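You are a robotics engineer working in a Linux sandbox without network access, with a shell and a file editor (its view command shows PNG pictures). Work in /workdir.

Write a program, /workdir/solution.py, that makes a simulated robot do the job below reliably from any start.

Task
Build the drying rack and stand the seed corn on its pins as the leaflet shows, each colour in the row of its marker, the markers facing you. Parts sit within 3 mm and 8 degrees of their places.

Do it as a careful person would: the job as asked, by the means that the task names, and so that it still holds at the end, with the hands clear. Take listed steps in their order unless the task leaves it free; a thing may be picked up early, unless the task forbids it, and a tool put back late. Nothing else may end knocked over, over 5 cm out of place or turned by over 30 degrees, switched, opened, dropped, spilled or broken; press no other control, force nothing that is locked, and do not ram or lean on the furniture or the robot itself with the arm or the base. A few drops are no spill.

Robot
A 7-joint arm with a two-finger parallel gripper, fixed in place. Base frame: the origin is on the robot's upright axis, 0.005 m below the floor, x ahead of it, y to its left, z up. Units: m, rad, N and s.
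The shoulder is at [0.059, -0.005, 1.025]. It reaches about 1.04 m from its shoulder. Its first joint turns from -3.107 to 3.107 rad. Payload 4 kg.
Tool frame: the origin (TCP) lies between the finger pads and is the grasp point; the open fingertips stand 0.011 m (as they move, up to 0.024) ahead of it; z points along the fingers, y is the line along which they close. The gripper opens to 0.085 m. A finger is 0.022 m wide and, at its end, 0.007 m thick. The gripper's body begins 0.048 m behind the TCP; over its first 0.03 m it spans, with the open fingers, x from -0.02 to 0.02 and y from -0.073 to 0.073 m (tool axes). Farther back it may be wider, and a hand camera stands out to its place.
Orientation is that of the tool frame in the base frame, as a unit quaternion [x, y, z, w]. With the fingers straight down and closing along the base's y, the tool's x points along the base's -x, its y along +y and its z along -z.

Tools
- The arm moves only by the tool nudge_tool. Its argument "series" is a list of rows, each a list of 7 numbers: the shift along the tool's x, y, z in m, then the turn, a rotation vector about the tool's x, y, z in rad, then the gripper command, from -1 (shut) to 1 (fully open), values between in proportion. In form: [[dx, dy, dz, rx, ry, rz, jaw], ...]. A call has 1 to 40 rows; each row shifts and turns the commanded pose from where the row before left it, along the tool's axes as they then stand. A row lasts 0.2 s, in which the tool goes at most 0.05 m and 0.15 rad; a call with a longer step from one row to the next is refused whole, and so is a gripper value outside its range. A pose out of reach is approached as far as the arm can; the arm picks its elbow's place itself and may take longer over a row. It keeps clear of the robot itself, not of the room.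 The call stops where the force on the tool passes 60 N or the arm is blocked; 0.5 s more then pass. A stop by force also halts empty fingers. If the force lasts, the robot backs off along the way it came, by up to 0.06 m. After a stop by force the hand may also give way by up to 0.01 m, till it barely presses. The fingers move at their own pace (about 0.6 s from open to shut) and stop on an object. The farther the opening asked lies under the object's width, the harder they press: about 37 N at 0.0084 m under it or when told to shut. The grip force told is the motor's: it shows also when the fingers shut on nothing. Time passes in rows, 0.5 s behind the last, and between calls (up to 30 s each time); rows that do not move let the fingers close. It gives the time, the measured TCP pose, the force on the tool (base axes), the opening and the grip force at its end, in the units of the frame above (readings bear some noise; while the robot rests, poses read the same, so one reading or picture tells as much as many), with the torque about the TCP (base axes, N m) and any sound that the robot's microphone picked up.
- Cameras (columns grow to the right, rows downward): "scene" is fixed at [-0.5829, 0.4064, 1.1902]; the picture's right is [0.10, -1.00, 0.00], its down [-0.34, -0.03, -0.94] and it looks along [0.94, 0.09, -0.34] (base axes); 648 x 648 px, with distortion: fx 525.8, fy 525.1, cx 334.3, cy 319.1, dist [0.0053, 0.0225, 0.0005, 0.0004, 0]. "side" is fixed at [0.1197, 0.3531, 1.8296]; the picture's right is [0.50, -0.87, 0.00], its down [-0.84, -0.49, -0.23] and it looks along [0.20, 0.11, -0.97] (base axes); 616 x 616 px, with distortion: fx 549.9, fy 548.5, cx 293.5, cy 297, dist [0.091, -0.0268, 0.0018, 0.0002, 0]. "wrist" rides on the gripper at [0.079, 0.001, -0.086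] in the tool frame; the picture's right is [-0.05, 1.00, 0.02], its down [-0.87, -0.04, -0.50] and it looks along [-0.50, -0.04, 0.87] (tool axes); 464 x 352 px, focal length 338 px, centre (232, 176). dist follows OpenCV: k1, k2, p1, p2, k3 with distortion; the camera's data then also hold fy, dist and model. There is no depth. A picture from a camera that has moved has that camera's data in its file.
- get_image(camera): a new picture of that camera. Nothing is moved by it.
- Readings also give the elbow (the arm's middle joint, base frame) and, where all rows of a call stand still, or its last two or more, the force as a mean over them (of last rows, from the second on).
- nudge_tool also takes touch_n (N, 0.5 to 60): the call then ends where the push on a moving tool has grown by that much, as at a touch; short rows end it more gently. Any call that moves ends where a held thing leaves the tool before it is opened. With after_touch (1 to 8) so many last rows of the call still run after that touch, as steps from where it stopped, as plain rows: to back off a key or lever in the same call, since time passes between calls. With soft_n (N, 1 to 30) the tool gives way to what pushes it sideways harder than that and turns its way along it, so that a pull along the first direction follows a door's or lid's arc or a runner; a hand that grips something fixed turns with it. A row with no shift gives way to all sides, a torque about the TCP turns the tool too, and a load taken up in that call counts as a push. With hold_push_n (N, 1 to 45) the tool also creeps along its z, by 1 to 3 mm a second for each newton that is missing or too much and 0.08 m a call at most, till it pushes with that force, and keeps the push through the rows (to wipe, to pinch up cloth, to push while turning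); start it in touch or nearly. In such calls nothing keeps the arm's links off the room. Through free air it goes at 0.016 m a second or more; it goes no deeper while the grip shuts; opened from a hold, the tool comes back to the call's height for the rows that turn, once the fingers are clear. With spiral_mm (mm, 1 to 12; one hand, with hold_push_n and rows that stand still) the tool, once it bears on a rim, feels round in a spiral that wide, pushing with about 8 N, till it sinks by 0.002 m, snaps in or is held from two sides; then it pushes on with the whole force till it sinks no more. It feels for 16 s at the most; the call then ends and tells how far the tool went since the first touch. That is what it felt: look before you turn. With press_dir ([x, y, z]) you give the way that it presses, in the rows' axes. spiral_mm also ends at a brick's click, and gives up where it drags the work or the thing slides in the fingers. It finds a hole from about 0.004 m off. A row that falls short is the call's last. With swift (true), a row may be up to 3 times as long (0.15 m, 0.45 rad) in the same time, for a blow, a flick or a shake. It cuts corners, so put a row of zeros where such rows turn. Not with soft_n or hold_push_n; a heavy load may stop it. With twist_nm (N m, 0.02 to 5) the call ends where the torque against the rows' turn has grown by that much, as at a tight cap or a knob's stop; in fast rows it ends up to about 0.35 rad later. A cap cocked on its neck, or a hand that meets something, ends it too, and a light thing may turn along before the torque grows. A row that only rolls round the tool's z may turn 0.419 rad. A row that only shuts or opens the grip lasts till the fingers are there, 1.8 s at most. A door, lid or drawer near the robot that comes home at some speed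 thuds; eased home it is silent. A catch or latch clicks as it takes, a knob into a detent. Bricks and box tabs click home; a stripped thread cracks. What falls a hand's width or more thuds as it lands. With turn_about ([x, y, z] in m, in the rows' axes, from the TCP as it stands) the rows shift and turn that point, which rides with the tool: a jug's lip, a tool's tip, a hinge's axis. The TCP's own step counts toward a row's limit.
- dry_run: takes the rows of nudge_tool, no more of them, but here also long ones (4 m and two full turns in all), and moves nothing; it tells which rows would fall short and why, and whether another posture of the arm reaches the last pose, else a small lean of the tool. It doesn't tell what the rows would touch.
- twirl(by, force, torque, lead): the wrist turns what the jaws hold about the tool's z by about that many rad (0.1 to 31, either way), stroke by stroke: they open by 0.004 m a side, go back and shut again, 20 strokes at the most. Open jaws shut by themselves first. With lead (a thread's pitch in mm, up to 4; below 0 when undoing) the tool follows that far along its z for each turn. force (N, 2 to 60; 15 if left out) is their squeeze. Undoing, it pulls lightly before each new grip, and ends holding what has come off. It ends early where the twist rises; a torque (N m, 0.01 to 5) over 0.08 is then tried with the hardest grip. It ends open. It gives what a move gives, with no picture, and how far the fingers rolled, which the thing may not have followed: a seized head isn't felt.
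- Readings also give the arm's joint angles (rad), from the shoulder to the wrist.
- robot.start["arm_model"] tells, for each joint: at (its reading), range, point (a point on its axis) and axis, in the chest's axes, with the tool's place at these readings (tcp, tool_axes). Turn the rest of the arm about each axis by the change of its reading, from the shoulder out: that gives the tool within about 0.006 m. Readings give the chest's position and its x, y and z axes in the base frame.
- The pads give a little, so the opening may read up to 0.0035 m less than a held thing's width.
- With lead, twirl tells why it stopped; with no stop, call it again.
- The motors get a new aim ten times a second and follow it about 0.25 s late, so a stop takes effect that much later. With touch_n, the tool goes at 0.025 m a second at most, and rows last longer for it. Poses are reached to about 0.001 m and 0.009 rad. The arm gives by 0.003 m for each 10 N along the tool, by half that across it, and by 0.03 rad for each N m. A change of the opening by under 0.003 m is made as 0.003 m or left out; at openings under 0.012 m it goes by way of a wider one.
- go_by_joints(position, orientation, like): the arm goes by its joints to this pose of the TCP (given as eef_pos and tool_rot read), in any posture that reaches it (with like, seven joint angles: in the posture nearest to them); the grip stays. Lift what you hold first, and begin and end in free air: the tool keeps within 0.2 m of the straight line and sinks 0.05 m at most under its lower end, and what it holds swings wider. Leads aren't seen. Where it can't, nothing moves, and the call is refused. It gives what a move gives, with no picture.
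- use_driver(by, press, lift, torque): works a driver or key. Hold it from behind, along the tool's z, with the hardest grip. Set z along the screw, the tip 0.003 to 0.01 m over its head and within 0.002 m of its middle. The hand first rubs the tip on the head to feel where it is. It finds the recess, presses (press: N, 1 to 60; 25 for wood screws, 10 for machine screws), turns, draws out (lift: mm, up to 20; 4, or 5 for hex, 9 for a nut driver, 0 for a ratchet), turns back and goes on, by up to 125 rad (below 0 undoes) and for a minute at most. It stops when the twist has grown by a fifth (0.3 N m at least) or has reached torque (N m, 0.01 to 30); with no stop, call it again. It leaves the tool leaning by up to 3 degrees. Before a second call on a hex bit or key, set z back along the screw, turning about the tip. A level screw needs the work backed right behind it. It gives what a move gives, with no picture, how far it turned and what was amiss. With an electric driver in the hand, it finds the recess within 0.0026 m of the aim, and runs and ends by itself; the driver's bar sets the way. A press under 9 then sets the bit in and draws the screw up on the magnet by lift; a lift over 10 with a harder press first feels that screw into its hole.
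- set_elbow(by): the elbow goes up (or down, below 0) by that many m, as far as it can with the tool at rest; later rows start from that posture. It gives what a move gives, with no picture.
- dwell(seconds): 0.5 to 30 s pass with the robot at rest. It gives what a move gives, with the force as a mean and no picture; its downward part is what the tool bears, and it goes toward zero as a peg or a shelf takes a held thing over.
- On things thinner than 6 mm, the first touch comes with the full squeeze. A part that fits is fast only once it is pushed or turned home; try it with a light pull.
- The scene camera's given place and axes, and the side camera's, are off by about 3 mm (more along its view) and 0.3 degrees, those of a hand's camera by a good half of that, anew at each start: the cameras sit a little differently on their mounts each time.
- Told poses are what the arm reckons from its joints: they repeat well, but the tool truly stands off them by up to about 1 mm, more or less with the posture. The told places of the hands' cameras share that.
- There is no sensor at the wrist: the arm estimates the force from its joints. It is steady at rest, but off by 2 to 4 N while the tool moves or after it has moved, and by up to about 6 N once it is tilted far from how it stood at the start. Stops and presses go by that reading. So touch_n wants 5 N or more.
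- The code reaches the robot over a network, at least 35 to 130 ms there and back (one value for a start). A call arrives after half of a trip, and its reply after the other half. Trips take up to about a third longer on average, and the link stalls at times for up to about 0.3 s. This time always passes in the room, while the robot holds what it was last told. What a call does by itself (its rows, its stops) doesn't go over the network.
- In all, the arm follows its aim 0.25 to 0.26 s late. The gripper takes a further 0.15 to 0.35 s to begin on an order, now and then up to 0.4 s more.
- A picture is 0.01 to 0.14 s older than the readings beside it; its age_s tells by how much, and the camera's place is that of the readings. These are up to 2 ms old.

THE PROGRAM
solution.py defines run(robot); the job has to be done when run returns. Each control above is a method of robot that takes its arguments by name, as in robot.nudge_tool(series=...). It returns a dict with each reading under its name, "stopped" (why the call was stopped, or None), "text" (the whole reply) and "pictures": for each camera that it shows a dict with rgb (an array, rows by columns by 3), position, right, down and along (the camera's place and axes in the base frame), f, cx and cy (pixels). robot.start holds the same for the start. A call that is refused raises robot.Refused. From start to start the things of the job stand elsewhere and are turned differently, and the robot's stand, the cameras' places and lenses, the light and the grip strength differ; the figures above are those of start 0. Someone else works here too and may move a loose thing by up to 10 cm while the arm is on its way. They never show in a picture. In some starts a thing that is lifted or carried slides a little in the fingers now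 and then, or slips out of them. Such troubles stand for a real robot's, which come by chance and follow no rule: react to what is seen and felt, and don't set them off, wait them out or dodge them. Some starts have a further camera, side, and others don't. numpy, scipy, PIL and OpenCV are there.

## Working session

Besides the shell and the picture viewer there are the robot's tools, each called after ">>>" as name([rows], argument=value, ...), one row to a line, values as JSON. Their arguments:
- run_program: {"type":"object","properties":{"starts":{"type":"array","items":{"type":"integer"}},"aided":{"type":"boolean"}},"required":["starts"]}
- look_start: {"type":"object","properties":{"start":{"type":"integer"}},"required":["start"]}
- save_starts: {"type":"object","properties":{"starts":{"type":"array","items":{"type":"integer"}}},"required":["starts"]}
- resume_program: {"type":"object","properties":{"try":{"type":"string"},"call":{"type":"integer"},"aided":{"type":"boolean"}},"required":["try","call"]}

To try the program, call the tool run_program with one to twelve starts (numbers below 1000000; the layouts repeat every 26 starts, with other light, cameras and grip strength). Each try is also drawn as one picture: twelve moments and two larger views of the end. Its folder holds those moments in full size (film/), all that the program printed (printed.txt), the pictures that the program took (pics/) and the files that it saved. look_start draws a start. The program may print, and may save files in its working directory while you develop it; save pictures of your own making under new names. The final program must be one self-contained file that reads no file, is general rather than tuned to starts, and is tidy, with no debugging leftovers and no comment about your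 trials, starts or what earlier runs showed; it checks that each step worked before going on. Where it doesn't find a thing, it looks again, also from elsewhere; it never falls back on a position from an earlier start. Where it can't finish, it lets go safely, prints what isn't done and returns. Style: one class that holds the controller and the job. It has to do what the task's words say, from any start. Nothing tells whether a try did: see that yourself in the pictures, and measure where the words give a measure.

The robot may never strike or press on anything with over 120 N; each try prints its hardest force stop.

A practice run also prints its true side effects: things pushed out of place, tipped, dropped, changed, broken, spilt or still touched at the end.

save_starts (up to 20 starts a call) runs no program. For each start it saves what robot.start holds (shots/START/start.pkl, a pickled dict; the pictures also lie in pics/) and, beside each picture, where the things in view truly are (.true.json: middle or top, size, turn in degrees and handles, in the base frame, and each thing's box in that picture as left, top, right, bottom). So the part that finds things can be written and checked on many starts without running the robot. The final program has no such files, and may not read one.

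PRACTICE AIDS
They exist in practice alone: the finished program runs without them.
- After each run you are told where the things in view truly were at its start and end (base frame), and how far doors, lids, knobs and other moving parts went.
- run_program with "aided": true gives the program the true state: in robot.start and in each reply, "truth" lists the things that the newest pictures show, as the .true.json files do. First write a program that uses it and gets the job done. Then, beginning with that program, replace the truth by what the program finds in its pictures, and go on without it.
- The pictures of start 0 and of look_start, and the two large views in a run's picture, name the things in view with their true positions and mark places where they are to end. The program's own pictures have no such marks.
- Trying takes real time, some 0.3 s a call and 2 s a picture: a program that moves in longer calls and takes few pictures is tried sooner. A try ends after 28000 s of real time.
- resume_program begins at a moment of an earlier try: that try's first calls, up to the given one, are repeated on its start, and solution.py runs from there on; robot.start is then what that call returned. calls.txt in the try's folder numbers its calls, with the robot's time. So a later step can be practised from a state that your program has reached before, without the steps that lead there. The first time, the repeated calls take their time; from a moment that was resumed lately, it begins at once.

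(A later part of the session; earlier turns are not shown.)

```bash
cd /workdir && cat src/30_fit.py src/40_find.py
```

```text
    # ------------------------------------------------------------------ pictures and fitting

    def make_view(self, picture, tool, opening):
        told = pose(picture["position"], np.column_stack([picture[k] for k in ("right", "down", "along")]))
        rgb = cv2.GaussianBlur(np.asarray(picture["rgb"], np.float32), (0, 0), 0.6)
        view = SimpleNamespace(rgb=rgb, told=told, tool=tool, opening=opening, f=picture["f"],
                               centre=np.array([picture["cx"], picture["cy"]]) - 0.5, maps={})
        view.free = np.ones(rgb.shape[:2], np.float32)
        for box in self.hand_boxes(opening)[:-5]:
            pixels = self.project(view, carry(tool, corners(box + [[-3 * MM], [3 * MM]])))
            cv2.fillConvexPoly(view.free, cv2.convexHull(pixels.round().astype(np.int32)), 0.0)
        return view

    def camera(self, view):
        return view.told @ self.camera_fix

    def project(self, view, points):
        local = carry(inverse(self.camera(view)), points)
        return local[..., :2] / np.maximum(local[..., 2:], 0.01) * view.f + view.centre

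    def outline(self, part, view, others):
        """Points and directions on those edges of a part that the view can show."""
        shape, eye = self.shapes[part.kind], self.camera(view)[:3, 3]
        own_eye = carry(inverse(part.pose), eye)
        segments = [shape.edges]
        for body in shape.bodies:
            body = body.reshape(-1, 3)
            pixels = self.project(view, carry(part.pose, body)).astype(np.float32)
            segments.append(np.array(ring(body[cv2.convexHull(pixels, returnPoints=False)[:, 0]])))
        segments = np.concatenate(segments)
        pixels = np.minimum(lengths(self.project(view, carry(part.pose, segments))), 1500)
        points, along = spread(segments, np.minimum(pixels, np.sqrt(30 * pixels)) / 3)
        keep = ~hidden(points, own_eye, shape.boxes) | (part.kind == "leaflet")
        points, along = carry(part.pose, points[keep]), along[keep] @ part.pose[:3, :3].T
        keep = self.in_the_open(points, eye, others)
        return points[keep], along[keep]

    def in_the_open(self, points, eye, parts):
        """Which points none of the parts hides from the eye."""
        seen = np.ones(len(points), bool)
        for part in parts:
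            into = inverse(part.pose)
            seen &= ~hidden(carry(into, points + MM * Z), carry(into, eye), self.shapes[part.kind].solids)
        return seen

    def cross_cuts(self, view, points, along, reach, masked=True):
        """Short cuts through the picture across edge points: their pixels, and the pixels that
        each point moves along its cut for a metre of shift."""
        pixels = self.project(view, points)
        tangent = unit(self.project(view, points + 1e-4 * along) - pixels)
        normal = tangent[:, ::-1] * (1, -1)
        free = view.free if masked else np.ones_like(view.free)
        keep = sample(free, pixels[:, None] + np.array([-3, 0, 3])[:, None] * normal[:, None]).min(1) > 0.99
        points, pixels, tangent, normal = points[keep], pixels[keep], tangent[keep], normal[keep]
        moved = self.project(view, points[:, None] + 1e-5 * np.eye(3)) - pixels[:, None]
        cuts = pixels[:, None] + np.arange(-reach, reach + 0.1, 0.5)[:, None] * normal[:, None]
        valid = ndimage.minimum_filter1d(sample(free, cuts), 7, axis=1) > 0.99
        return SimpleNamespace(points=points, cuts=cuts, tangent=tangent, normal=normal, pixels=pixels,
                               valid=valid, gain=(moved * normal[:, None]).sum(-1) / 1e-5)

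    @staticmethod
    def edge_strength(view, cut, straight=True):
        """How much each place on the cuts looks like an edge, from 0 to 1."""
        strips = [np.sqrt(sample(view.rgb, cut.cuts + k * cut.tangent[:, None]) + 12) for k in (-1.5, 0, 1.5)]
        across = norm(np.gradient(sum(strips) / 3, 0.5, axis=1)) ** 2
        along = norm(strips[2] - strips[0]) ** 2 / 3 * straight
        return across / (across + along + 0.4 ** 2) * cut.valid

    def maps(self, view):
        """For each pixel, from 0 to 1: edges (as a doubled angle), how busy it is, and its tints."""
        if not view.maps:
            root = np.sqrt(view.rgb + 12)
            slope = (cv2.Sobel(root, -1, 1, 0) - 1j * cv2.Sobel(root, -1, 0, 1)) / 8
            power = (np.abs(slope) ** 2).sum(-1)
            edges = ndimage.gaussian_filter((slope ** 2).sum(-1) / (power + 0.3 ** 2), 0.8)
            busy = cv2.GaussianBlur(power ** 2 / (power ** 2 + 0.25 ** 4), (0, 0), 1.0)
            red, green, blue = np.log((view.rgb + 8) / (self.white + 8)).astype(np.float32).transpose(2, 0, 1)
            hue, depth = np.arctan2(green - blue, red - green) / DEG, np.hypot(green - blue, red - green)
            white = soft(0.15 - depth, 0.04) * soft(green + 0.65, 0.15)
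            view.maps = {"edges": edges, "busy": busy, "white": white, "wood": 1 - white,
                         "smooth": (power < 0.55 ** 2).astype(np.float32)}
            for colour, (own_hue, leeway, least_depth) in COLOURS.items():
                view.maps[colour] = soft(leeway - abs(wrap(hue - own_hue, 360)), 6) * soft(depth / least_depth - 1, 0.25)
        return view.maps

    @staticmethod
    def solve_edges(jacobian, strength, sigma, start=None, widest=3.0, offset=0.0):
        """The change of the unknowns that lays the edge points on the picture's edges.

        Each point is drawn softly to the peaks on its cut, through a narrowing window. Gives the
        change and each point's support."""
        half = strength.shape[1] // 2
        left, mid, right = strength[:, :-2], strength[:, 1:-1], strength[:, 2:]
        peaks = mid * ((mid > left) & (mid >= right) & (left > 0) & (right > 0))
        places = (np.arange(1 - half, half) + (right - left) / np.maximum(4 * mid - 2 * left - 2 * right, 1e-9)) / 2
        best = np.argsort(-peaks, axis=1)[:, :5]
        peaks, places = np.take_along_axis(peaks, best, 1), np.take_along_axis(places, best, 1)
        places = np.where(peaks > 0, places, 0)
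        change = np.zeros(len(sigma)) if start is None else start / sigma
        scaled = jacobian * sigma
        for window in [*np.geomspace(widest, 0.7, 6), 0.7, 0.7]:
            pull = peaks ** 2 * np.exp(-0.5 * ((places - (scaled @ change)[:, None]) / window) ** 2)
            total = pull.sum(1)
            weight = total / (total + 0.05)
            aim = (pull * places).sum(1) / np.maximum(total, 1e-12)
            normal = (scaled.T * weight) @ scaled + np.eye(len(sigma))
            change = np.linalg.solve(normal, (scaled.T * weight) @ aim - offset / sigma)
        return change * sigma, weight

    @staticmethod
    def search_edges(jacobian, strength, sigma, firm):
        """A wide search, at random and then along each unknown, for the change that meets the most edges."""
        random, count = np.random.default_rng(0), len(sigma)
        some = random.permutation(len(strength))[:350]
        jacobian, strength = jacobian[some] * sigma, ndimage.gaussian_filter1d(strength[some], 1.5, axis=1)
        strength[:, [0, -1]] = 0
        half, rows = strength.shape[1] // 2, np.arange(len(some))
        steps = [width * random.normal(size=(1500, count)) for width in (1.2, 0.5, 0.25, 0.1, 0.05)]
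        steps.insert(4, np.kron(np.linspace(-4, 4, 250)[:, None], np.eye(count)))
        best = np.zeros((1, count))
        for step in steps:
            tries = np.vstack([best, best[random.integers(len(best), size=len(step))] + step])
            places = np.clip(np.rint(2 * tries @ jacobian.T).astype(int) + half, 0, 2 * half)
            score = strength[rows, places].mean(1) - 0.003 * firm * (tries ** 2).sum(1)
            best = tries[np.argsort(-score)[:20]]
        return best[0] * sigma

    def evidence(self, part, view, others, reach):
        """The cuts across a part's outline in a view, with their edge strengths."""
        points, along = self.outline(part, view, others)
        if len(points) < 4:
            return None
        cut = self.cross_cuts(view, points, along, reach)
        if len(cut.points) < 4:
            return None
        cut.strength = self.edge_strength(view, cut, straight=part.kind != "ear")
        if part.colour in COLOURS:
            maps = self.maps(view)
            band = np.linspace(2, 3 + 2.5 * MM * np.median(norm(cut.gain)), 4)
            inside, outside = (cut.cuts + (way * band)[:, None, None, None] * cut.normal[:, None] for way in (-1, 1))
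            tint_in, tint_out = sample(maps[part.colour], inside), sample(maps[part.colour], outside)
            if part.kind == "ear":
                kernels_beyond = (tint_out * sample(maps["busy"], outside)).mean(0)
                cut.strength *= (0.25 + 0.75 * tint_in.mean(0)) * (1 - 0.9 * kernels_beyond)
            else:
                cut.strength *= 0.15 + 0.85 * np.maximum(tint_in[0], tint_out[0])
        return cut

    def fit(self, group, views, shift, tilt, axes=np.eye(3), pivot=None, firm=1):
        """Moves a group of parts as one till their edges lie on those in the views.

        shift (mm) and tilt (degrees) tell how far it may be off, along and about the given axes,
        firm how much that weighs against the views. Gives the share of the outline that the views bear out."""
        sigma = np.concatenate([np.broadcast_to(shift, 3) * MM, np.broadcast_to(tilt, 3) * DEG])
        pivot = self.middle(group[0]) if pivot is None else pivot
        levers = norm(np.cross((self.skin(group[0]) - pivot)[:, None], axes.T)).max(0)
        zoom = max(view.f / norm(self.camera(view)[:3, 3] - pivot) for view in views)
        wide = int(np.clip(2.5 * zoom * np.hypot(sigma[:3].max(), (sigma[3:] * levers).max()), 5, 45))
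        others = [self.neighbours(part, 0.08) for part in group]
        total, support = np.zeros(6), 0.0
        for stage, reach in enumerate((wide, 5, 4)):
            cuts = [self.evidence(part, view, near, reach) for part, near in zip(group, others) for view in views]
            cuts = [cut for cut in cuts if cut]
            if not cuts:
                return 0.0
            jacobian = np.vstack([np.hstack([c.gain @ axes, np.cross(c.points - pivot, c.gain) @ axes]) for c in cuts])
            strength = np.vstack([c.strength for c in cuts])
            start = self.search_edges(jacobian, strength, sigma, firm) if stage == 0 else None
            change, weight = self.solve_edges(jacobian, strength, sigma / firm, start, 1.5, total)
            total, support = total + change, weight.mean()
            move = pose(pivot + axes @ change[:3], turn(axes @ change[3:])) @ pose(-pivot)
            for part in group:
                part.pose = move @ part.pose
            pivot = carry(move, pivot)
        return support

    def finger_evidence(self, view, reach):
        tip, segments = finger_tip(view.opening), []
        for side in (-1, 1):
            inner, outer = side * view.opening / 2, side * (view.opening / 2 + 0.0072)
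            path = [(-0.0106, inner, tip - 0.03), (-0.0106, inner, tip), (0.0091, inner, tip),
                    (0.0091, outer, tip), (0.0091, outer, tip - 0.008)]
            segments += list(zip(path, path[1:]))
        segments = np.array([[0.9, 0.1], [0.1, 0.9]]) @ np.array(segments)
        cut = self.cross_cuts(view, *spread(carry(view.tool, segments), lengths(segments) / (2 * MM)), reach, masked=False)
        cut.strength = self.edge_strength(view, cut)
        return cut

    def calibrate(self, base, views):
        """Finds the base's pose, the kit's size and the camera's true seat on the hand together,
        from the edges of the base and of the fingers. Each view may stand a little off as well."""
        sigma = np.array([0.01] * 3 + [1e-5, 1e-5, 0.03, 0.02] + [0.003] * 3 + [0.004] * 3 + [0.0003] * 3 * len(views))
        for reach, widest in ((12, 6), (6, 2), (4, 1.2), (4, 1)):
            blocks, strengths = [], []
            for number, view in enumerate(views):
                camera = self.camera(view)
                on_base = self.evidence(base, view, self.neighbours(base, 0.05), reach)
                for cut in filter(None, (on_base, self.finger_evidence(view, reach))):
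                    block = np.zeros((len(cut.points), len(sigma)))
                    block[:, 7:10] = -cut.gain @ camera[:3, :3]
                    block[:, 10:13] = -np.cross(cut.points - camera[:3, 3], cut.gain) @ camera[:3, :3]
                    if cut is on_base:
                        arm = cut.points - base.pose[:3, 3]
                        block[:, :7] = np.column_stack([cut.gain, np.cross(arm, cut.gain), (arm * cut.gain).sum(1)])
                        block[:, 13 + 3 * number:16 + 3 * number] = cut.gain
                    blocks.append(block)
                    strengths.append(cut.strength)
            change, weight = self.solve_edges(np.vstack(blocks), np.vstack(strengths), sigma, widest=widest)
            base.pose = pose(base.pose[:3, 3] + change[:3], turn(change[3:6]) @ base.pose[:3, :3])
            self.set_scale(self.scale * (1 + change[6]))
            self.camera_fix = self.camera_fix @ pose(change[7:10], turn(change[10:13]))
        return weight.mean()

    # ------------------------------------------------------------------ searching

    def chart(self, centre, half, cell):
        """A level grid round a point: columns to the robot's right, rows away from it."""
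        axes = turn((bearing(centre - self.shoulder) - np.pi / 2) * Z)
        frame = pose((*centre[:2], 0), axes) @ pose((-half[0], -half[1], 0))
        return SimpleNamespace(frame=frame, cell=cell, size=tuple(int(2 * h / cell) for h in half), layers={})

    def flatten(self, view, image, chart, height):
        """An image of a view as it lies on a chart at some height."""
        local = inverse(self.camera(view)) @ shifted(chart.frame, height * Z)
        lens = np.array([[view.f, 0, view.centre[0]], [0, view.f, view.centre[1]], [0, 0, 1]])
        warp = lens @ local[:3, [0, 1, 3]] * (chart.cell, chart.cell, 1)
        return cv2.warpPerspective(image, warp, chart.size, flags=cv2.WARP_INVERSE_MAP | cv2.INTER_LINEAR)

    def layer(self, name, views, chart, height):
        """The views' mean of one of their maps on a level plane. What truly lies that high comes out sharp."""
        level = round(height / (2 * chart.cell))
        if (name, level) not in chart.layers:
            total = 0
            for view in views:
                if name == "seen":
                    image = view.free
                elif name in ("cos", "sin"):
                    angle = 2 * bearing(chart.frame[:3, :3].T @ view.told[:3, 0]) - (name == "sin") * np.pi / 2
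                    image = (self.maps(view)["edges"] * complex(np.exp(1j * angle))).real * view.free
                    image = cv2.GaussianBlur(image, (0, 0), 400 * chart.cell - 0.6)
                else:
                    image = view.free * np.prod([self.maps(view)[word] for word in name.split()], axis=0)
                total = total + self.flatten(view, image, chart, 2 * chart.cell * level)
            if name != "seen":
                total = total / (self.layer("seen", views, chart, height) + 0.4)
            chart.layers[name, level] = total
        return chart.layers[name, level]

    def sweep(self, part, views, chart, count):
        """Slides and turns a part, which rests over the origin, across a chart. Gives its likeliest poses."""
        shape = self.shapes[part.kind]
        above = SimpleNamespace(told=pose(50 * Z, FINGERS_DOWN), f=50 * 300.0, centre=np.zeros(2))
        points, along = self.outline(part, above, [])
        points, along = points[abs(along[:, 2]) < 0.4], along[abs(along[:, 2]) < 0.4]
        core = self.core(part)
        filling = part.colour + " busy" * (part.kind == "ear")
        (columns, rows), step = chart.size, 2 * chart.cell / shape.radius

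        def gather(terms, yaw):
            total = np.zeros((rows, columns), np.float32)
            for name, point, weight in terms:
                i, j = np.clip(np.rint((axes @ point)[:2] / chart.cell), 1 - np.array(chart.size), np.array(chart.size) - 1).astype(int)
                into = total[max(0, -j):rows - max(0, j), max(0, -i):columns - max(0, i)]
                field = self.layer(name, views, chart, point[2])
                cv2.scaleAdd(field[max(0, j):rows + min(0, j), max(0, i):columns + min(0, i)], weight, into, into)
            return total

        period = SYMMETRY[part.kind] * DEG if part.pose[2, 2] > 0.9 else 2 * np.pi
        best, best_yaw = np.zeros((2, rows, columns), np.float32)
        for yaw in np.arange(0, period, max(step, 15 * DEG * (part.kind == "ear"))):
            axes = turn(yaw * Z)
            normals = -np.exp(2j * (bearing(along.T) + yaw)) / len(points)
            edges = gather([*zip(repeat("cos"), points, normals.real), *zip(repeat("sin"), points, normals.imag)], yaw)
            filled = gather(zip(repeat(filling), core, repeat(1 / len(core))), yaw)
            score = (edges + 0.3 * (part.kind in ("ear", "leaflet"))) * filled ** 2
            best_yaw[score > best] = yaw
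            best = np.maximum(best, score)
        peaks = np.argwhere((best == cv2.dilate(best, np.ones((7, 7)))) & (best > 0.02))
        peaks = sorted(peaks, key=lambda peak: -best[tuple(peak)])[:count]
        return [chart.frame @ pose((i * chart.cell, j * chart.cell, 0), turn(best_yaw[j, i] * Z)) @ part.pose
                for j, i in peaks]

    def sight(self, part, view):
        """The share of a part that lies open to a view."""
        points, eye = self.skin(part)[::7], self.camera(view)[:3, 3]
        seen = sample(view.free, self.project(view, points)) > 0.99
        if seen.any():
            seen &= self.in_the_open(points, eye, self.neighbours(part, 0.1))
        return seen.mean()

    def refit(self, part, views, slack=3.0, level=False):
        """Fits a part, which may be off by some mm, to the views that show it best; if level, it keeps
        its height and tilt. Gives how sure it is that the part is there, from 0 to 1."""
        shape, upright = self.shapes[part.kind], part.pose[2, 2] > 0.98
        sights = [self.sight(part, view) for view in views]
        views = [views[i] for i in np.argsort(sights)[::-1][:5] if sights[i] > 0.2]
        if not views:
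            return 0.0
        shift = slack * np.array([2 if part.colour == "wood" else 1, 1, 1])
        if level:
            spin = 1e-3 if part.kind == "ear" and upright else slack * MM / shape.radius / DEG
            shift[2], tilt, axes = 0.3, (0.1, 0.1, spin), turn(bearing(part.pose[:3, 0]) * Z)
        else:
            half, axes = np.ptp(shape.skin, axis=0) / 2, part.pose[:3, :3]
            tilt = np.minimum(slack * MM / np.sqrt(half @ half - half ** 2) / DEG, 8)
            if upright:
                tilt[:2] = np.minimum(tilt[:2], slack / 2)
            if part.kind == "ear":
                tilt[2] = 1e-3
        return self.fit([part], views, shift, tilt, axes) * np.sqrt(self.filled(part, views))

    def locate(self, part, views):
        """Like refit. But a part that rests on level ground, as most do, takes its height and tilt from that."""
        score = self.refit(part, views)
        free, swing, middle = part.pose, self.nearest_rest(part), self.middle(part)
        part.pose = pose(middle, swing) @ shifted(free, -middle)
        gap = self.headroom(np.array([(*middle[:2], self.skin(part)[:, 2].min())]), base=part.kind != "side")
        if norm(turn_of(swing)) < 9 * DEG and -11 * MM < gap < 5 * MM:
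            part.pose = shifted(part.pose, -gap * Z)
            rested = self.refit(part, views, level=True)
            if rested > score - 0.07 + 15 * min(gap, 0):
                return max(rested, score)
        part.pose = free
        return score

    def filled(self, part, views):
        """How far the inside of a part's outline has the part's colour."""
        core, shares = self.core(part), [0.5]
        for view in views:
            pixels = self.project(view, core)
            seen = (sample(view.free, pixels) > 0.99) & self.in_the_open(core, view.told[:3, 3], self.neighbours(part, 0.1))
            shares += list(sample(self.maps(view)[part.colour], pixels)[seen])
        return np.mean(shares)

    def overlaps(self, part, leeway=4 * MM):
        return any(self.distance(other, self.skin(part)).min() < -leeway
                   or self.distance(other, self.core(part)).min() < 2 * MM
                   or self.distance(part, self.core(other)).min() < -leeway for other in self.neighbours(part, 0))

    def hunt(self, kind, colour, count, views, chart, rests, least, slack=3.0):
        """Searches views for so many more parts of a kind and colour that rest in one of some poses,
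        give or take some mm, and adds those that it is sure of."""
        guesses = []
        for rest in rests:
            places = self.sweep(self.new_part(kind, rest, colour), views, chart, 40)
            parts = (self.new_part(kind, place, colour) for place in places)
            guesses += islice((part for part in parts if not self.overlaps(part, 12 * MM)),
                              min(3 + 3 * count, 100 // len(rests) + count - 1))
        guesses += [self.new_part(kind, self.seat_pose(seat) @ pose(axes=turn(yaw / 2 * Z)), colour)
                    for seat in self.open_seats() if seat.kind == kind for yaw in (YAWS if kind == "marker" else [0])]

        def rate(part):
            if slack > 3:
                self.refit(part, views, slack)
            return self.refit(part, views) * min(1, 0.6 + 0.2 * sum(self.sight(part, view) for view in views))

        found = []
        for score, part in sorted(zip(map(rate, guesses), guesses), key=lambda pair: -pair[0]):
            if len(found) < count and score > max(least, self.proof_needed(part)) and not self.overlaps(part):
                found.append(part)
                self.parts.append(part)
        return found

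    def proof_needed(self, part):
        """Among things that are no part of the job, a likeness has to be closer."""
        foreign = self.floor and sample(self.floor.foreign, self.cells(self.middle(part))) > 0.5
        return VERY_SURE if foreign else LIKELY
```

```bash
cd /workdir && cat src/50_scene.py
```

```text
    # ------------------------------------------------------------------ what is where

    def find_base(self):
        """Looks along an arc, first where the room's camera points, till it finds the base.
        The base then gives the table's height, the kit's size and the camera's seat."""
        scene = self.robot.start["pictures"]["scene"]
        eye, along = np.array(scene["position"]), np.array(scene["along"])
        middle = self.azimuth(eye + along * (TABLE_HEIGHTS.mean() - eye[2]) / along[2])
        for azimuth in middle + np.array([0, -0.7, 0.3, -1.5, 1.0]):
            spots = [self.spot(azimuth + aside, 0.55, TABLE_HEIGHTS.mean()) for aside in (-0.45, 0, 0.45)]
            views = [self.look_at(spot, 0.5) for spot in spots]
            self.balance_white(views)
            chart = self.chart(spots[1], (0.4, 0.3), 4 * MM)
            guesses = [place for height in TABLE_HEIGHTS
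                       for place in self.sweep(self.new_part("base", pose(height * Z)), views, chart, 1)]
            if guesses and self.measure_base(max(guesses, key=lambda place: self.try_base(place, views)[0]), views):
                return
        raise RuntimeError("the rack's base was not found")

    def balance_white(self, views):
        """Takes the brightest things in the views, the mats and the leaflet, for white."""
        pixels = np.vstack([view.rgb[view.free > 0][::17] for view in views])
        low, high = np.percentile(pixels.min(1), (85, 97))
        self.white = np.median(pixels[(pixels.min(1) >= low) & (pixels.min(1) <= high)], axis=0)

    def try_base(self, place, views):
        """Fits the base afresh from a guess. Gives the views' support and the base."""
        self.uncalibrate()
        base = self.new_part("base", place)
        return self.calibrate(base, views), base

    def measure_base(self, place, views):
        """Measures a guessed base from close by. False if it is none."""
        support, base = self.try_base(place, views)
        if support > 0.65:
            self.table, middle = base.pose[2, 3], self.middle(base)
            views = [self.look_at(middle, 0.4)]
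            for height, roll in ((0.22, -2.2), (0.16, -0.8), (0.22, 0.8), (0.16, 2.2)):
                views.append(self.look_from(pose(middle + height * Z, tool_axes(self.azimuth(middle) + roll))))
            self.fit([base], views, (8, 8, 1), (0.01, 0.01, 2))
            if self.calibrate(base, views) > 0.7:
                self.base, self.table, self.parts = base, base.pose[2, 3], [base]
                return True
        self.uncalibrate()
        return False

    def uncalibrate(self):
        self.camera_fix, self.table = np.eye(4), TABLE_HEIGHTS.max()
        self.set_scale(USUAL_SCALE)

    def scan(self, reaches=(0.42, 0.6, 0.78), count=6):
        """Views of the whole work area, from arcs round the shoulder; each time from other places."""
        middle = self.azimuth(self.middle(self.base)) - 0.15 * np.sin(2 * self.scans)
        self.scans += 1
        angles = np.linspace(middle - 0.9, min(middle + 0.8, LEFTMOST), count)
        return [self.look_at(self.spot(angle, reach, self.table), 0.45)
                for arc, reach in enumerate(reaches) for angle in angles[::(-1) ** arc]]

    def survey(self):
        """Finds the leaflet, the loose parts and the mats."""
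        middle = self.middle(self.base)
        away = heading(self.azimuth(middle))
        views = self.scan((0.52, 0.75), 7)
        self.balance_white(views)
        behind = middle + 0.32 * away + 0.1 * Z
        for asides in ((0.08, -0.08), (-0.3, 0.3)):
            slanted = [self.look_at(behind, 0.45, 0.75, aside) for aside in asides]
            chart, standing = self.chart(behind, (0.7, 0.35), 5 * MM), self.resting("leaflet", np.eye(3), self.table)
            found = self.hunt("leaflet", "white", 1, views + slanted, chart, [standing], 0.7)
            if found:
                self.leaflet = found[0]
                break
        else:
            raise RuntimeError("the leaflet was not found")
        for least, afresh in ((VERY_SURE, False), (SURE, False), (SURE, True)):
            if self.missing():
                views = self.scan() if afresh else views
                self.complete(views, middle, WORK_AREA, least)
                self.map_floor(views)

    def missing(self):
        counts = [(kind, colour, count - sum((p.kind, p.colour) == (kind, colour) for p in self.parts))
                  for kind, colour, count in KIT]
        return [entry for entry in counts if entry[2]]

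    def complete(self, views, centre, half, least, fallen=False):
        """Searches views for the parts that are missing: resting on the table, a mat or the base,
        or else fallen on other things."""
        chart = self.chart(centre, half, (3 if fallen else 2) * MM)
        grounds = (0, MAT_HEIGHT) + (BASE_TOP * self.mm,) * bool(self.seats)
        for kind, colour, count in self.missing():
            ways = list(product(RESTS[kind] + PROPPED.get(kind, []), grounds))
            if fallen:
                ways += [((roll, pitch), height * MM) for roll, pitch, height in product(*TUMBLES[kind])]
            rests = [self.resting(kind, tipped(*rest), self.table + ground) for rest, ground in ways]
            self.hunt(kind, colour, count, views, chart, rests, least, 7 if fallen else 3)
            chart.layers = {key: layer for key, layer in chart.layers.items() if key[0] in ("seen", "cos", "sin")}

    def search(self, views, centre=None):
        """Searches views for parts that were lost, round a point or else all over the work area."""
        area = (self.middle(self.base), WORK_AREA) if centre is None else (centre, (0.3, 0.3))
        self.complete(views, *area, VERY_SURE)
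        self.complete(views, *area, SURE - 0.03 * max(0, self.scans - 2) * (centre is None), fallen=True)

    def inspect(self, target):
        """Looks at a place from three sides and brings the loose parts there up to date.
        What is no longer where it was is searched for, in ever wider circles."""
        slant = 0.4 if norm((target - self.shoulder)[:2]) > 0.55 else -0.4
        views = [self.look_at(target, 0.3, *way) for way in ((0, 0.06), (0, -0.06), (slant, 0))]
        count, gone, vague = len(self.parts), [], []
        for part in self.loose():
            aimed_at = norm(self.middle(part) - target) < 0.03
            if aimed_at or sum(self.sight(part, view) for view in views) > 1.4:
                score = self.locate(part, views)
                if score < self.proof_needed(part):
                    gone.append(part)
                elif aimed_at and score < SURE:
                    vague.append(part)
        if gone or vague:
            self.parts = without(self.parts, gone + vague)
            centre = np.append(self.middle((vague + gone)[0])[:2], self.table)
            away = heading(self.azimuth(centre))
            wider = views + [self.look_at(centre + out * away, 0.42, aside=aside)
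                             for out, aside in ((-0.04, -0.1), (0.08, 0), (-0.04, 0.1))]
            self.search(wider, centre)
            lacking = [(kind, colour) for kind, colour, _ in self.missing()]
            self.parts += [part for part in vague[:1] if (part.kind, part.colour) in lacking]
            if len(self.parts) < count:
                self.search(self.scan())
        return views

    def loose(self):
        return [part for part in self.parts if part.kind not in ("base", "leaflet") and not part.seat]

    def rack(self):
        return [self.base] + [part for part in self.parts if part.seat]

    def track_rack(self, views, slack=2.0):
        """Follows the rack, which stands loose on the table, in new views. False if it isn't there."""
        before = [part.pose for part in self.rack()]
        if self.fit(self.rack(), views, (slack, slack, 0.3), (0.01, 0.01, slack / 3)) > LIKELY:
            return True
        for part, place in zip(self.rack(), before):
            part.pose = place
        return False

    def find_rack(self):
        """Looks at the rack from above, and searches for it if it has been moved."""
        middle = self.middle(self.base)
        views = [self.look_at(middle, 0.42, aside=aside) for aside in (-0.07, 0.07)]
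        if self.track_rack(views, 4):
            return views
        views += [self.look_at(middle + out * heading(self.azimuth(middle)), 0.5) for out in (-0.06, 0.08)]
        model = self.new_part("base", pose(self.table * Z))
        for place in self.sweep(model, views, self.chart(middle, (0.35, 0.35), 3 * MM), 4):
            if place[:3, 0] @ self.base.pose[:3, 0] < 0:
                place = place @ HALF_TURN
            move = place @ inverse(self.base.pose)
            for part in self.rack():
                part.pose = move @ part.pose
            if self.track_rack(views, 4):
                return views
            for part in self.rack():
                part.pose = inverse(move) @ part.pose
        raise RuntimeError("the rack was not found again")

    def cells(self, points):
        """The places of points on the floor's chart, as (column, row)."""
        return carry(inverse(self.floor.frame), points)[..., :2] / self.floor.cell

    def footprint(self, clouds):
        """The cells of the floor's chart that lie under some clouds of points."""
        mask = np.zeros(self.floor.size[::-1], np.uint8)
        for points in clouds:
            cv2.fillConvexPoly(mask, cv2.convexHull(self.cells(points).round().astype(np.int32)), 1)
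        return mask

    def gaps(self, mask):
        """Each cell's signed distance from the marked cells."""
        return ((ndimage.distance_transform_edt(mask == 0) - ndimage.distance_transform_edt(mask))
                * self.floor.cell).astype(np.float32)

    def map_floor(self, views):
        """Charts the job's mats, those of other things, and the table as far as it lies between the parts."""
        floor = self.floor = self.chart(self.middle(self.base), WORK_AREA, 2 * MM)
        rows, columns = np.indices(floor.size[::-1]) * floor.cell
        floor.places = carry(floor.frame, np.stack([columns, rows, np.full_like(rows, self.table)], -1))
        things = [self.skin(part) for part in self.parts]
        outside = self.gaps(self.footprint([np.vstack(things)]))
        white = self.layer("white", views, floor, self.table + MAT_HEIGHT) > 0.45
        white &= self.gaps(self.footprint(map(self.skin, (self.base, self.leaflet)))) > 5 * MM
        white = ndimage.binary_opening(white, iterations=2)
        bridges = self.gaps(self.footprint(self.skin(part) for part in self.parts if part.kind == "rail")) < 0.01
        labels, count = ndimage.label(white & (outside < 0.09) | bridges)
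        own, others = [], []
        for patch in (white & (labels == number + 1) for number in range(count)):
            if patch.sum() > 1500 and outside[patch].mean() < 0.01:
                square = cv2.boxPoints(cv2.minAreaRect(floor.places[patch][:, :2].astype(np.float32)))
                own.append(np.pad(square, ((0, 0), (0, 1))))
            elif patch.sum() > 300:
                others.append(floor.places[patch])
        floor.mats, floor.table = self.footprint(own + others), self.footprint([np.vstack(things + own)])
        beyond = self.gaps(floor.table) > 0.01
        floor.foreign = (beyond & (self.gaps(white & beyond) < 0.03)).astype(np.float32)
        floor.heights = (MAT_HEIGHT * (self.gaps(floor.mats) < 3 * MM)).astype(np.float32)
        floor.places[..., 2] += floor.heights
        floor.bare = np.zeros(floor.size[::-1], bool)
        for view in views:
            self.note_bare_ground(view)

    def note_bare_ground(self, view):
        """Marks the cells in which a view shows no sharp edge: no peg, holder, cable or rim."""
        smooth = cv2.erode(self.maps(view)["smooth"] * view.free, np.ones((7, 7)))
        self.floor.bare |= self.flatten(view, smooth, self.floor, self.table + MAT_HEIGHT) > 0.99

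    def read_colours(self, groups, view):
        """Which of three groups of ears on the leaflet is which colour, and by how much that reading leads."""
        shifts, patch = np.array(list(product(range(-6, 7, 2), (-3, 0, 3)))), list(product((-1, 1), range(-4, 5, 2)))
        places = np.array(groups)[:, :, None] + patch + shifts[:, None, None, None]
        pixels = self.project(view, carry(self.leaflet.pose, self.on_sheet(places.reshape(-1, 2)) * MM))
        if sample(view.free, pixels).min() < 0.9:
            return None, 0.0
        tints = -np.diff(np.log(sample(view.rgb, pixels) + 8)).reshape(len(shifts), 3, -1, 2).mean(2)
        tints -= tints.mean(1, keepdims=True)
        scores = {order: (tints * [heading(COLOURS[colour][0] * DEG)[:2] for colour in order]).sum((1, 2)).max()
                  for order in permutations(COLOURS)}
        best, second = sorted(scores, key=scores.get, reverse=True)[:2]
        return best, scores[best] - scores[second]

    def read_leaflet(self):
        """The colours of the rows from front to back, and the order in which their ears go on."""
        centre = carry(self.leaflet.pose, self.on_sheet([(SHEET[0] * 0.6, SHEET[1] * 0.35)])[0] * MM)
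        readings = []
        for aside in (0, -0.05, 0.05, -0.02):
            view = self.look_at(centre, 0.38, 0.75, aside)
            self.fit([self.leaflet], [view], 2, 0.3)
            (rows, lead), (steps, other_lead) = (self.read_colours(s, view) for s in (PICTURED_ROWS, STEP_ICONS))
            if rows and steps and (min(lead, other_lead) > 0.1 or (rows, steps) in readings):
                return rows, steps
            readings.append((rows, steps))
        raise RuntimeError("the leaflet's colours could not be read")
```

```bash
cd /workdir && cat src/60_plan.py
```

```text
    # ------------------------------------------------------------------ planning

    def headroom(self, points, base=False):
        """How high the lowest of some points is over the table, the mats and, if asked, the base."""
        ground = sample(self.floor.heights, self.cells(points)) if self.floor else 0
        if base:
            over = (abs(carry(inverse(self.base.pose), points)[:, :2]) < np.multiply(BASE_HALF, self.mm)).all(1)
            ground = np.where(over, BASE_TOP * self.mm, ground)
        return (points[:, 2] - self.table - ground).min()

    def clearance(self, tool, opening, own=None, hold=None):
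        """The gap between the hand and everything but its own part, up to 0.04 m. With a hold,
        that part counts with the hand. Little room over the ground is enough."""
        boxes, into = self.hand_boxes(opening), inverse(tool)
        points = carry(tool, corners(boxes))
        if hold is not None:
            points = np.vstack([points, carry(tool @ inverse(hold), self.shapes[own.kind].skin)])
        gap = min(0.04, 4 * (self.headroom(points) - 0.5 * MM))
        low, high = points.min(0) - 0.04, points.max(0) + 0.04
        for part in self.parts:
            skin = self.skin(part)
            if part is not own and (skin.max(0) > low).all() and (skin.min(0) < high).all():
                near = skin[((skin > low) & (skin < high)).all(1)]
                gap = min(self.distance(part, points).min(), box_distance(carry(into, near), boxes).min(initial=gap))
        return gap

    def grasps(self, part):
        """Ways to hold a part as it rests, each with the tool's pose in the part's frame and a cost.
        The fingertips stay above the ground and the part's underside. A way that failed twice is left out."""
        skin, up, grasps = self.shapes[part.kind].skin, part.pose[2, :3], []
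        rest_up = self.nearest_rest(part)[2] @ part.pose[:3, :3]
        for x, z, width, across, cost in GRIP_PLACES[part.kind]:
            place, width = np.array([x, 0, z]) * self.mm, width * self.mm
            ends = np.array(list(product((-0.011, 0.011), (-width / 2 - 0.011, 0, width / 2 + 0.011), [GRIP_DEPTH])))
            face = turn(np.copysign(np.pi / 2, -up[1]) * (across == "z") * X)
            rolls = np.array([0, 180]) * DEG + (across == "x") * np.pi / 2
            if part.kind == "ear":
                rolls = np.arange(0, 360, 15) * DEG + bearing(up) * (up[2] < 0.98)
            for roll, pitch in product(rolls, PITCHES):
                axes = face @ turn(roll * Z) @ turn(pitch * Y) @ FINGERS_DOWN
                if -up @ axes[:, 2] < np.cos(MOST_LEAN) or part.kind == "ear" and abs(up @ axes[:, 1]) > 0.52:
                    continue
                pads, out = part.pose @ pose(place, axes), way_out(axes, up)
                failures = sum(norm((pads - failed)[:3, 3]) < 5 * MM and abs(pads[:3, 1] @ failed[:3, 1]) > 0.8
                               for failed in self.failed_grasps)
                height = self.headroom(carry(pads, ends), base=True)
                if abs(rest_up @ axes[:, 1]) < 0.6:
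                    height = min(height, ((place + ends @ axes.T) @ rest_up).min() - (skin @ rest_up).min())
                lack = max(0, 2.5 * MM - height) / (out @ up)
                hold = pose(place + lack * out + (GRIP_DEPTH - finger_tip(width)) * axes[:, 2], axes)
                room = box_distance(carry(inverse(hold), skin), self.hand_boxes(width + 0.01)).min()
                if failures < 2 and lack < 14 * MM and room > 2 * MM:
                    grasps.append(SimpleNamespace(hold=hold, pads=pads, width=width, cost=cost + 40 * lack + failures))
        return grasps

    def effort(self, tool):
        """The cost of working at a tool pose, for the arm's reach and the hand's lean."""
        lean = np.arccos(np.clip(-tool[2, 2], -1, 1))
        if lean > MOST_LEAN:
            return np.inf
        strain = max(self.strain(tool), self.strain(shifted(tool, 0.07 * Z)))
        return strain ** 2 + lean ** 2 + 0.3 * lean if strain < 1 else np.inf

    def plan(self, part, goals, least=0.5 * MM):
        """The cheapest way to take a part and set it down at one of some poses, or None."""
        known = {}

        def measure(what, tool, *more):
            key = (what.__name__, (tool.round(3) + 0.0).tobytes())
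            if key not in known:
                known[key] = what(tool, *more)
            return known[key]

        def tightness(gap):
            return 3 * max(0, 1 - gap / (9 * MM)) ** 2 if gap > least else np.inf

        pairs = []
        for grasp in self.grasps(part):
            cost = grasp.cost + measure(self.effort, part.pose @ grasp.hold)
            if cost < np.inf:
                pairs += [(cost + measure(self.effort, goal @ grasp.hold), grasp, goal) for goal in goals]
        best, lowest = None, np.inf
        for cost, grasp, goal in sorted(pairs, key=lambda pair: pair[0]):
            if cost >= lowest:
                break
            gap = measure(self.clearance, part.pose @ grasp.hold, grasp.width + FINGER_PLAY, part)
            cost += tightness(gap)
            if cost < lowest:
                cost += tightness(measure(self.clearance, goal @ grasp.hold, grasp.width + FINGER_PLAY, part))
            if cost < lowest:
                best, lowest = SimpleNamespace(part=part, grasp=grasp, goal=goal, gap=gap, cost=cost), cost
        return best

    def free_places(self, part, stance, keep_off=()):
        """Finds a few spots within easy reach and with much room round them. Gives for each the
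        poses in which a part, turned to a stance, rests there on bare and level ground."""
        floor, places, skin = self.floor, self.floor.places, self.shapes[part.kind].skin
        rest = self.resting(part.kind, stance, 0)
        foot = skin[carry(rest, skin)[:, 2] < 8 * MM]
        level = self.gaps(~floor.bare | (floor.table == 0) | (abs(self.gaps(floor.mats)) < 3 * MM))
        room = self.gaps(self.footprint([*keep_off, *(self.skin(other) for other in self.parts if other is not part)]))
        score = (np.minimum(room, 0.12) + np.minimum(level, 0.04) - 0.04 * norm(places - self.middle(part))
                 - 0.5 * np.maximum(abs(norm((places - self.shoulder)[..., :2]) - 0.56) - 0.05, 0))
        score[(level < 0.014) | (room < 0.026)] = -np.inf
        turned = [pose(axes=turn(yaw * Z)) @ rest for yaw in YAWS + bearing(part.pose[:3, 0])]
        found = [[self.base.pose @ pose(BASE_TOP * self.mm * Z) @ place for place in turned]] * (part.kind == "side")
        while len(found) < 6 and score.max() > -np.inf:
            spot = places[np.unravel_index(score.argmax(), score.shape)]
            fitting = [place for place in pose(spot) @ turned
                       if sample(level, self.cells(carry(place, foot))).min() > 2 * MM
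                       and sample(room, self.cells(carry(place, skin))).min() > 0.012]
            found += [fitting] * bool(fitting)
            score[norm(places - spot) < (0.08 if fitting else 0.025)] = -np.inf
        return found

    def stands(self, part, keep_off=()):
        """Free places for a part to stand in. A marker that stands on its head is laid flat first.
        A rail that has rolled over only has to be rolled most of the way back, best where it lies."""
        _, lying, standing = np.round(part.pose[2, :3])
        stance = tipped({"marker": 101 * (standing < 0), "rail": 25 * lying}.get(part.kind, 0), 0)
        places, skin = self.free_places(part, stance, keep_off), self.skin(part)
        if part.kind == "rail" and lying and self.headroom(skin) < 3 * MM:
            here = pose(self.middle(part) * (1, 1, 0), turn(bearing(part.pose[:3, 0]) * Z))
            places.insert(0, [here @ self.resting("rail", stance, skin[:, 2].min())])
        return places

    def first_plan(self, part, places):
        return next(filter(None, (self.plan(part, goals) for goals in places)), None)

    def plan_aside(self, part, keep_off=()):
        """A way to set a part down in the open: upright, or else so that it can be stood up next."""
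        before, places = part.pose, self.stands(part, keep_off)
        plan, plans = self.first_plan(part, places), []
        if before[2, 2] > 0.9 or plan and plan.goal[2, 2] > 0.9:
            return plan
        if not plan:
            places = self.free_places(part, self.nearest_rest(part) @ before[:3, :3], keep_off)
        for plan in filter(None, (self.plan(part, [goal]) for goal in chain(*places[:3]))):
            part.pose = plan.goal
            then = self.first_plan(part, self.stands(part, keep_off)[:2])
            part.pose = before
            plan.cost += 3 + (then.cost if then else 20)
            plans.append(plan)
        return min(plans, key=lambda plan: plan.cost, default=None)

    def plan_room(self, part, goals):
        """A way to set aside something that is in a part's way: best the one thing without which the
        part can be taken. A rail is cleared before it is lifted out."""
        def frees(other):
            parts, self.parts = self.parts, without(self.parts, [other])
            plan = self.plan(part, goals) or self.plan_aside(part)
            self.parts = parts
            return plan

        gaps = [(self.distance(part, self.skin(other)).min(), other) for other in self.neighbours(part, 0.06)]
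        near = [other for gap, other in sorted(gaps, key=lambda pair: pair[0]) if gap < 0.06]
        small = [other for other in near if other.colour in COLOURS]
        rails = [other for other in near if other.kind == "rail"
                 and self.middle(other)[2] - self.middle(part)[2] > (0 if other.seat else 0.02)]
        loads = [seat.part for rail in rails[:1] for seat in self.seats
                 if seat.part and any(needed.part is rail for needed in seat.needs)]
        choices = chain(filter(frees, small), loads or rails[:1], small)
        around = np.vstack([self.skin(part) + 0.05 * heading(yaw) for yaw in YAWS])
        return next(filter(None, (self.plan_aside(other, [around]) for other in choices)), None)

    def plan_base_path(self, angle):
        """Poses that turn the base by about an angle, sliding it clear of what stands round it,
        and their cost. Ears and markers in the way cost less, as they can be set aside."""
        small = [part for part in self.loose() if part.colour in COLOURS]
        large = [part for part in self.loose() if part.colour not in COLOURS] + [self.leaflet]
        fixed = np.minimum(self.gaps(self.floor.mats) + 3 * MM, self.gaps(self.footprint(map(self.skin, large))))
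        movable = self.gaps(self.footprint(map(self.skin, small)))
        beyond, centre = self.gaps(self.floor.table), self.base.pose[:3, 3]
        rim = self.skin(self.base)[self.shapes["base"].skin[:, 2] < MM] - centre
        steps = np.arange(-20, 21) * 4 * MM
        shifts = np.stack(np.meshgrid(steps, steps, [0], indexing="ij"), -1)[:, :, 0]
        yaws = np.concatenate([np.zeros(4), np.sign(angle) * np.arange(0, abs(angle) + FACING / 2, 5 * DEG)])
        stride = -0.05 * np.hypot(*np.mgrid[-3:4, -3:4]) ** 1.5
        costs, totals = [np.where(norm(shifts) < MM, 0.0, 1e6)], [np.full(shifts.shape[:2], np.inf)]
        for yaw in yaws[1:]:
            cells = self.cells(centre + shifts[:, :, None] + rim @ turn(yaw * Z).T)
            overhang = np.maximum(sample(beyond, cells).max(-1), 0)
            cost = (8 * np.maximum(0, 1 - sample(fixed, cells).min(-1) / 0.016) ** 2 + (overhang / 0.06) ** 4
                    + 4 * np.clip(1 - sample(movable, cells).min(-1) / 0.02, 0, 0.65) ** 2)
            costs.append(ndimage.grey_erosion(costs[-1], structure=stride) + cost)
            totals.append(costs[-1] + 40 * norm(shifts) + 1000 * overhang + 12 * ((yaw - angle) / FACING) ** 2
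                          + 1e6 * (abs(yaw - angle) > 0.8 * FACING))
        last, i, j = np.unravel_index(np.argmin(totals), np.shape(totals))
        path = []
        for k in range(last, 0, -1):
            path.append(pose(centre + shifts[i, j], turn(yaws[k] * Z) @ self.base.pose[:3, :3]))
            before = np.pad(costs[k - 1], 3, constant_values=np.inf)[i:i + 7, j:j + 7] - stride
            i, j = np.add((i - 3, j - 3), np.unravel_index(before.argmin(), before.shape))
        return np.min(totals), path[::-1]
```

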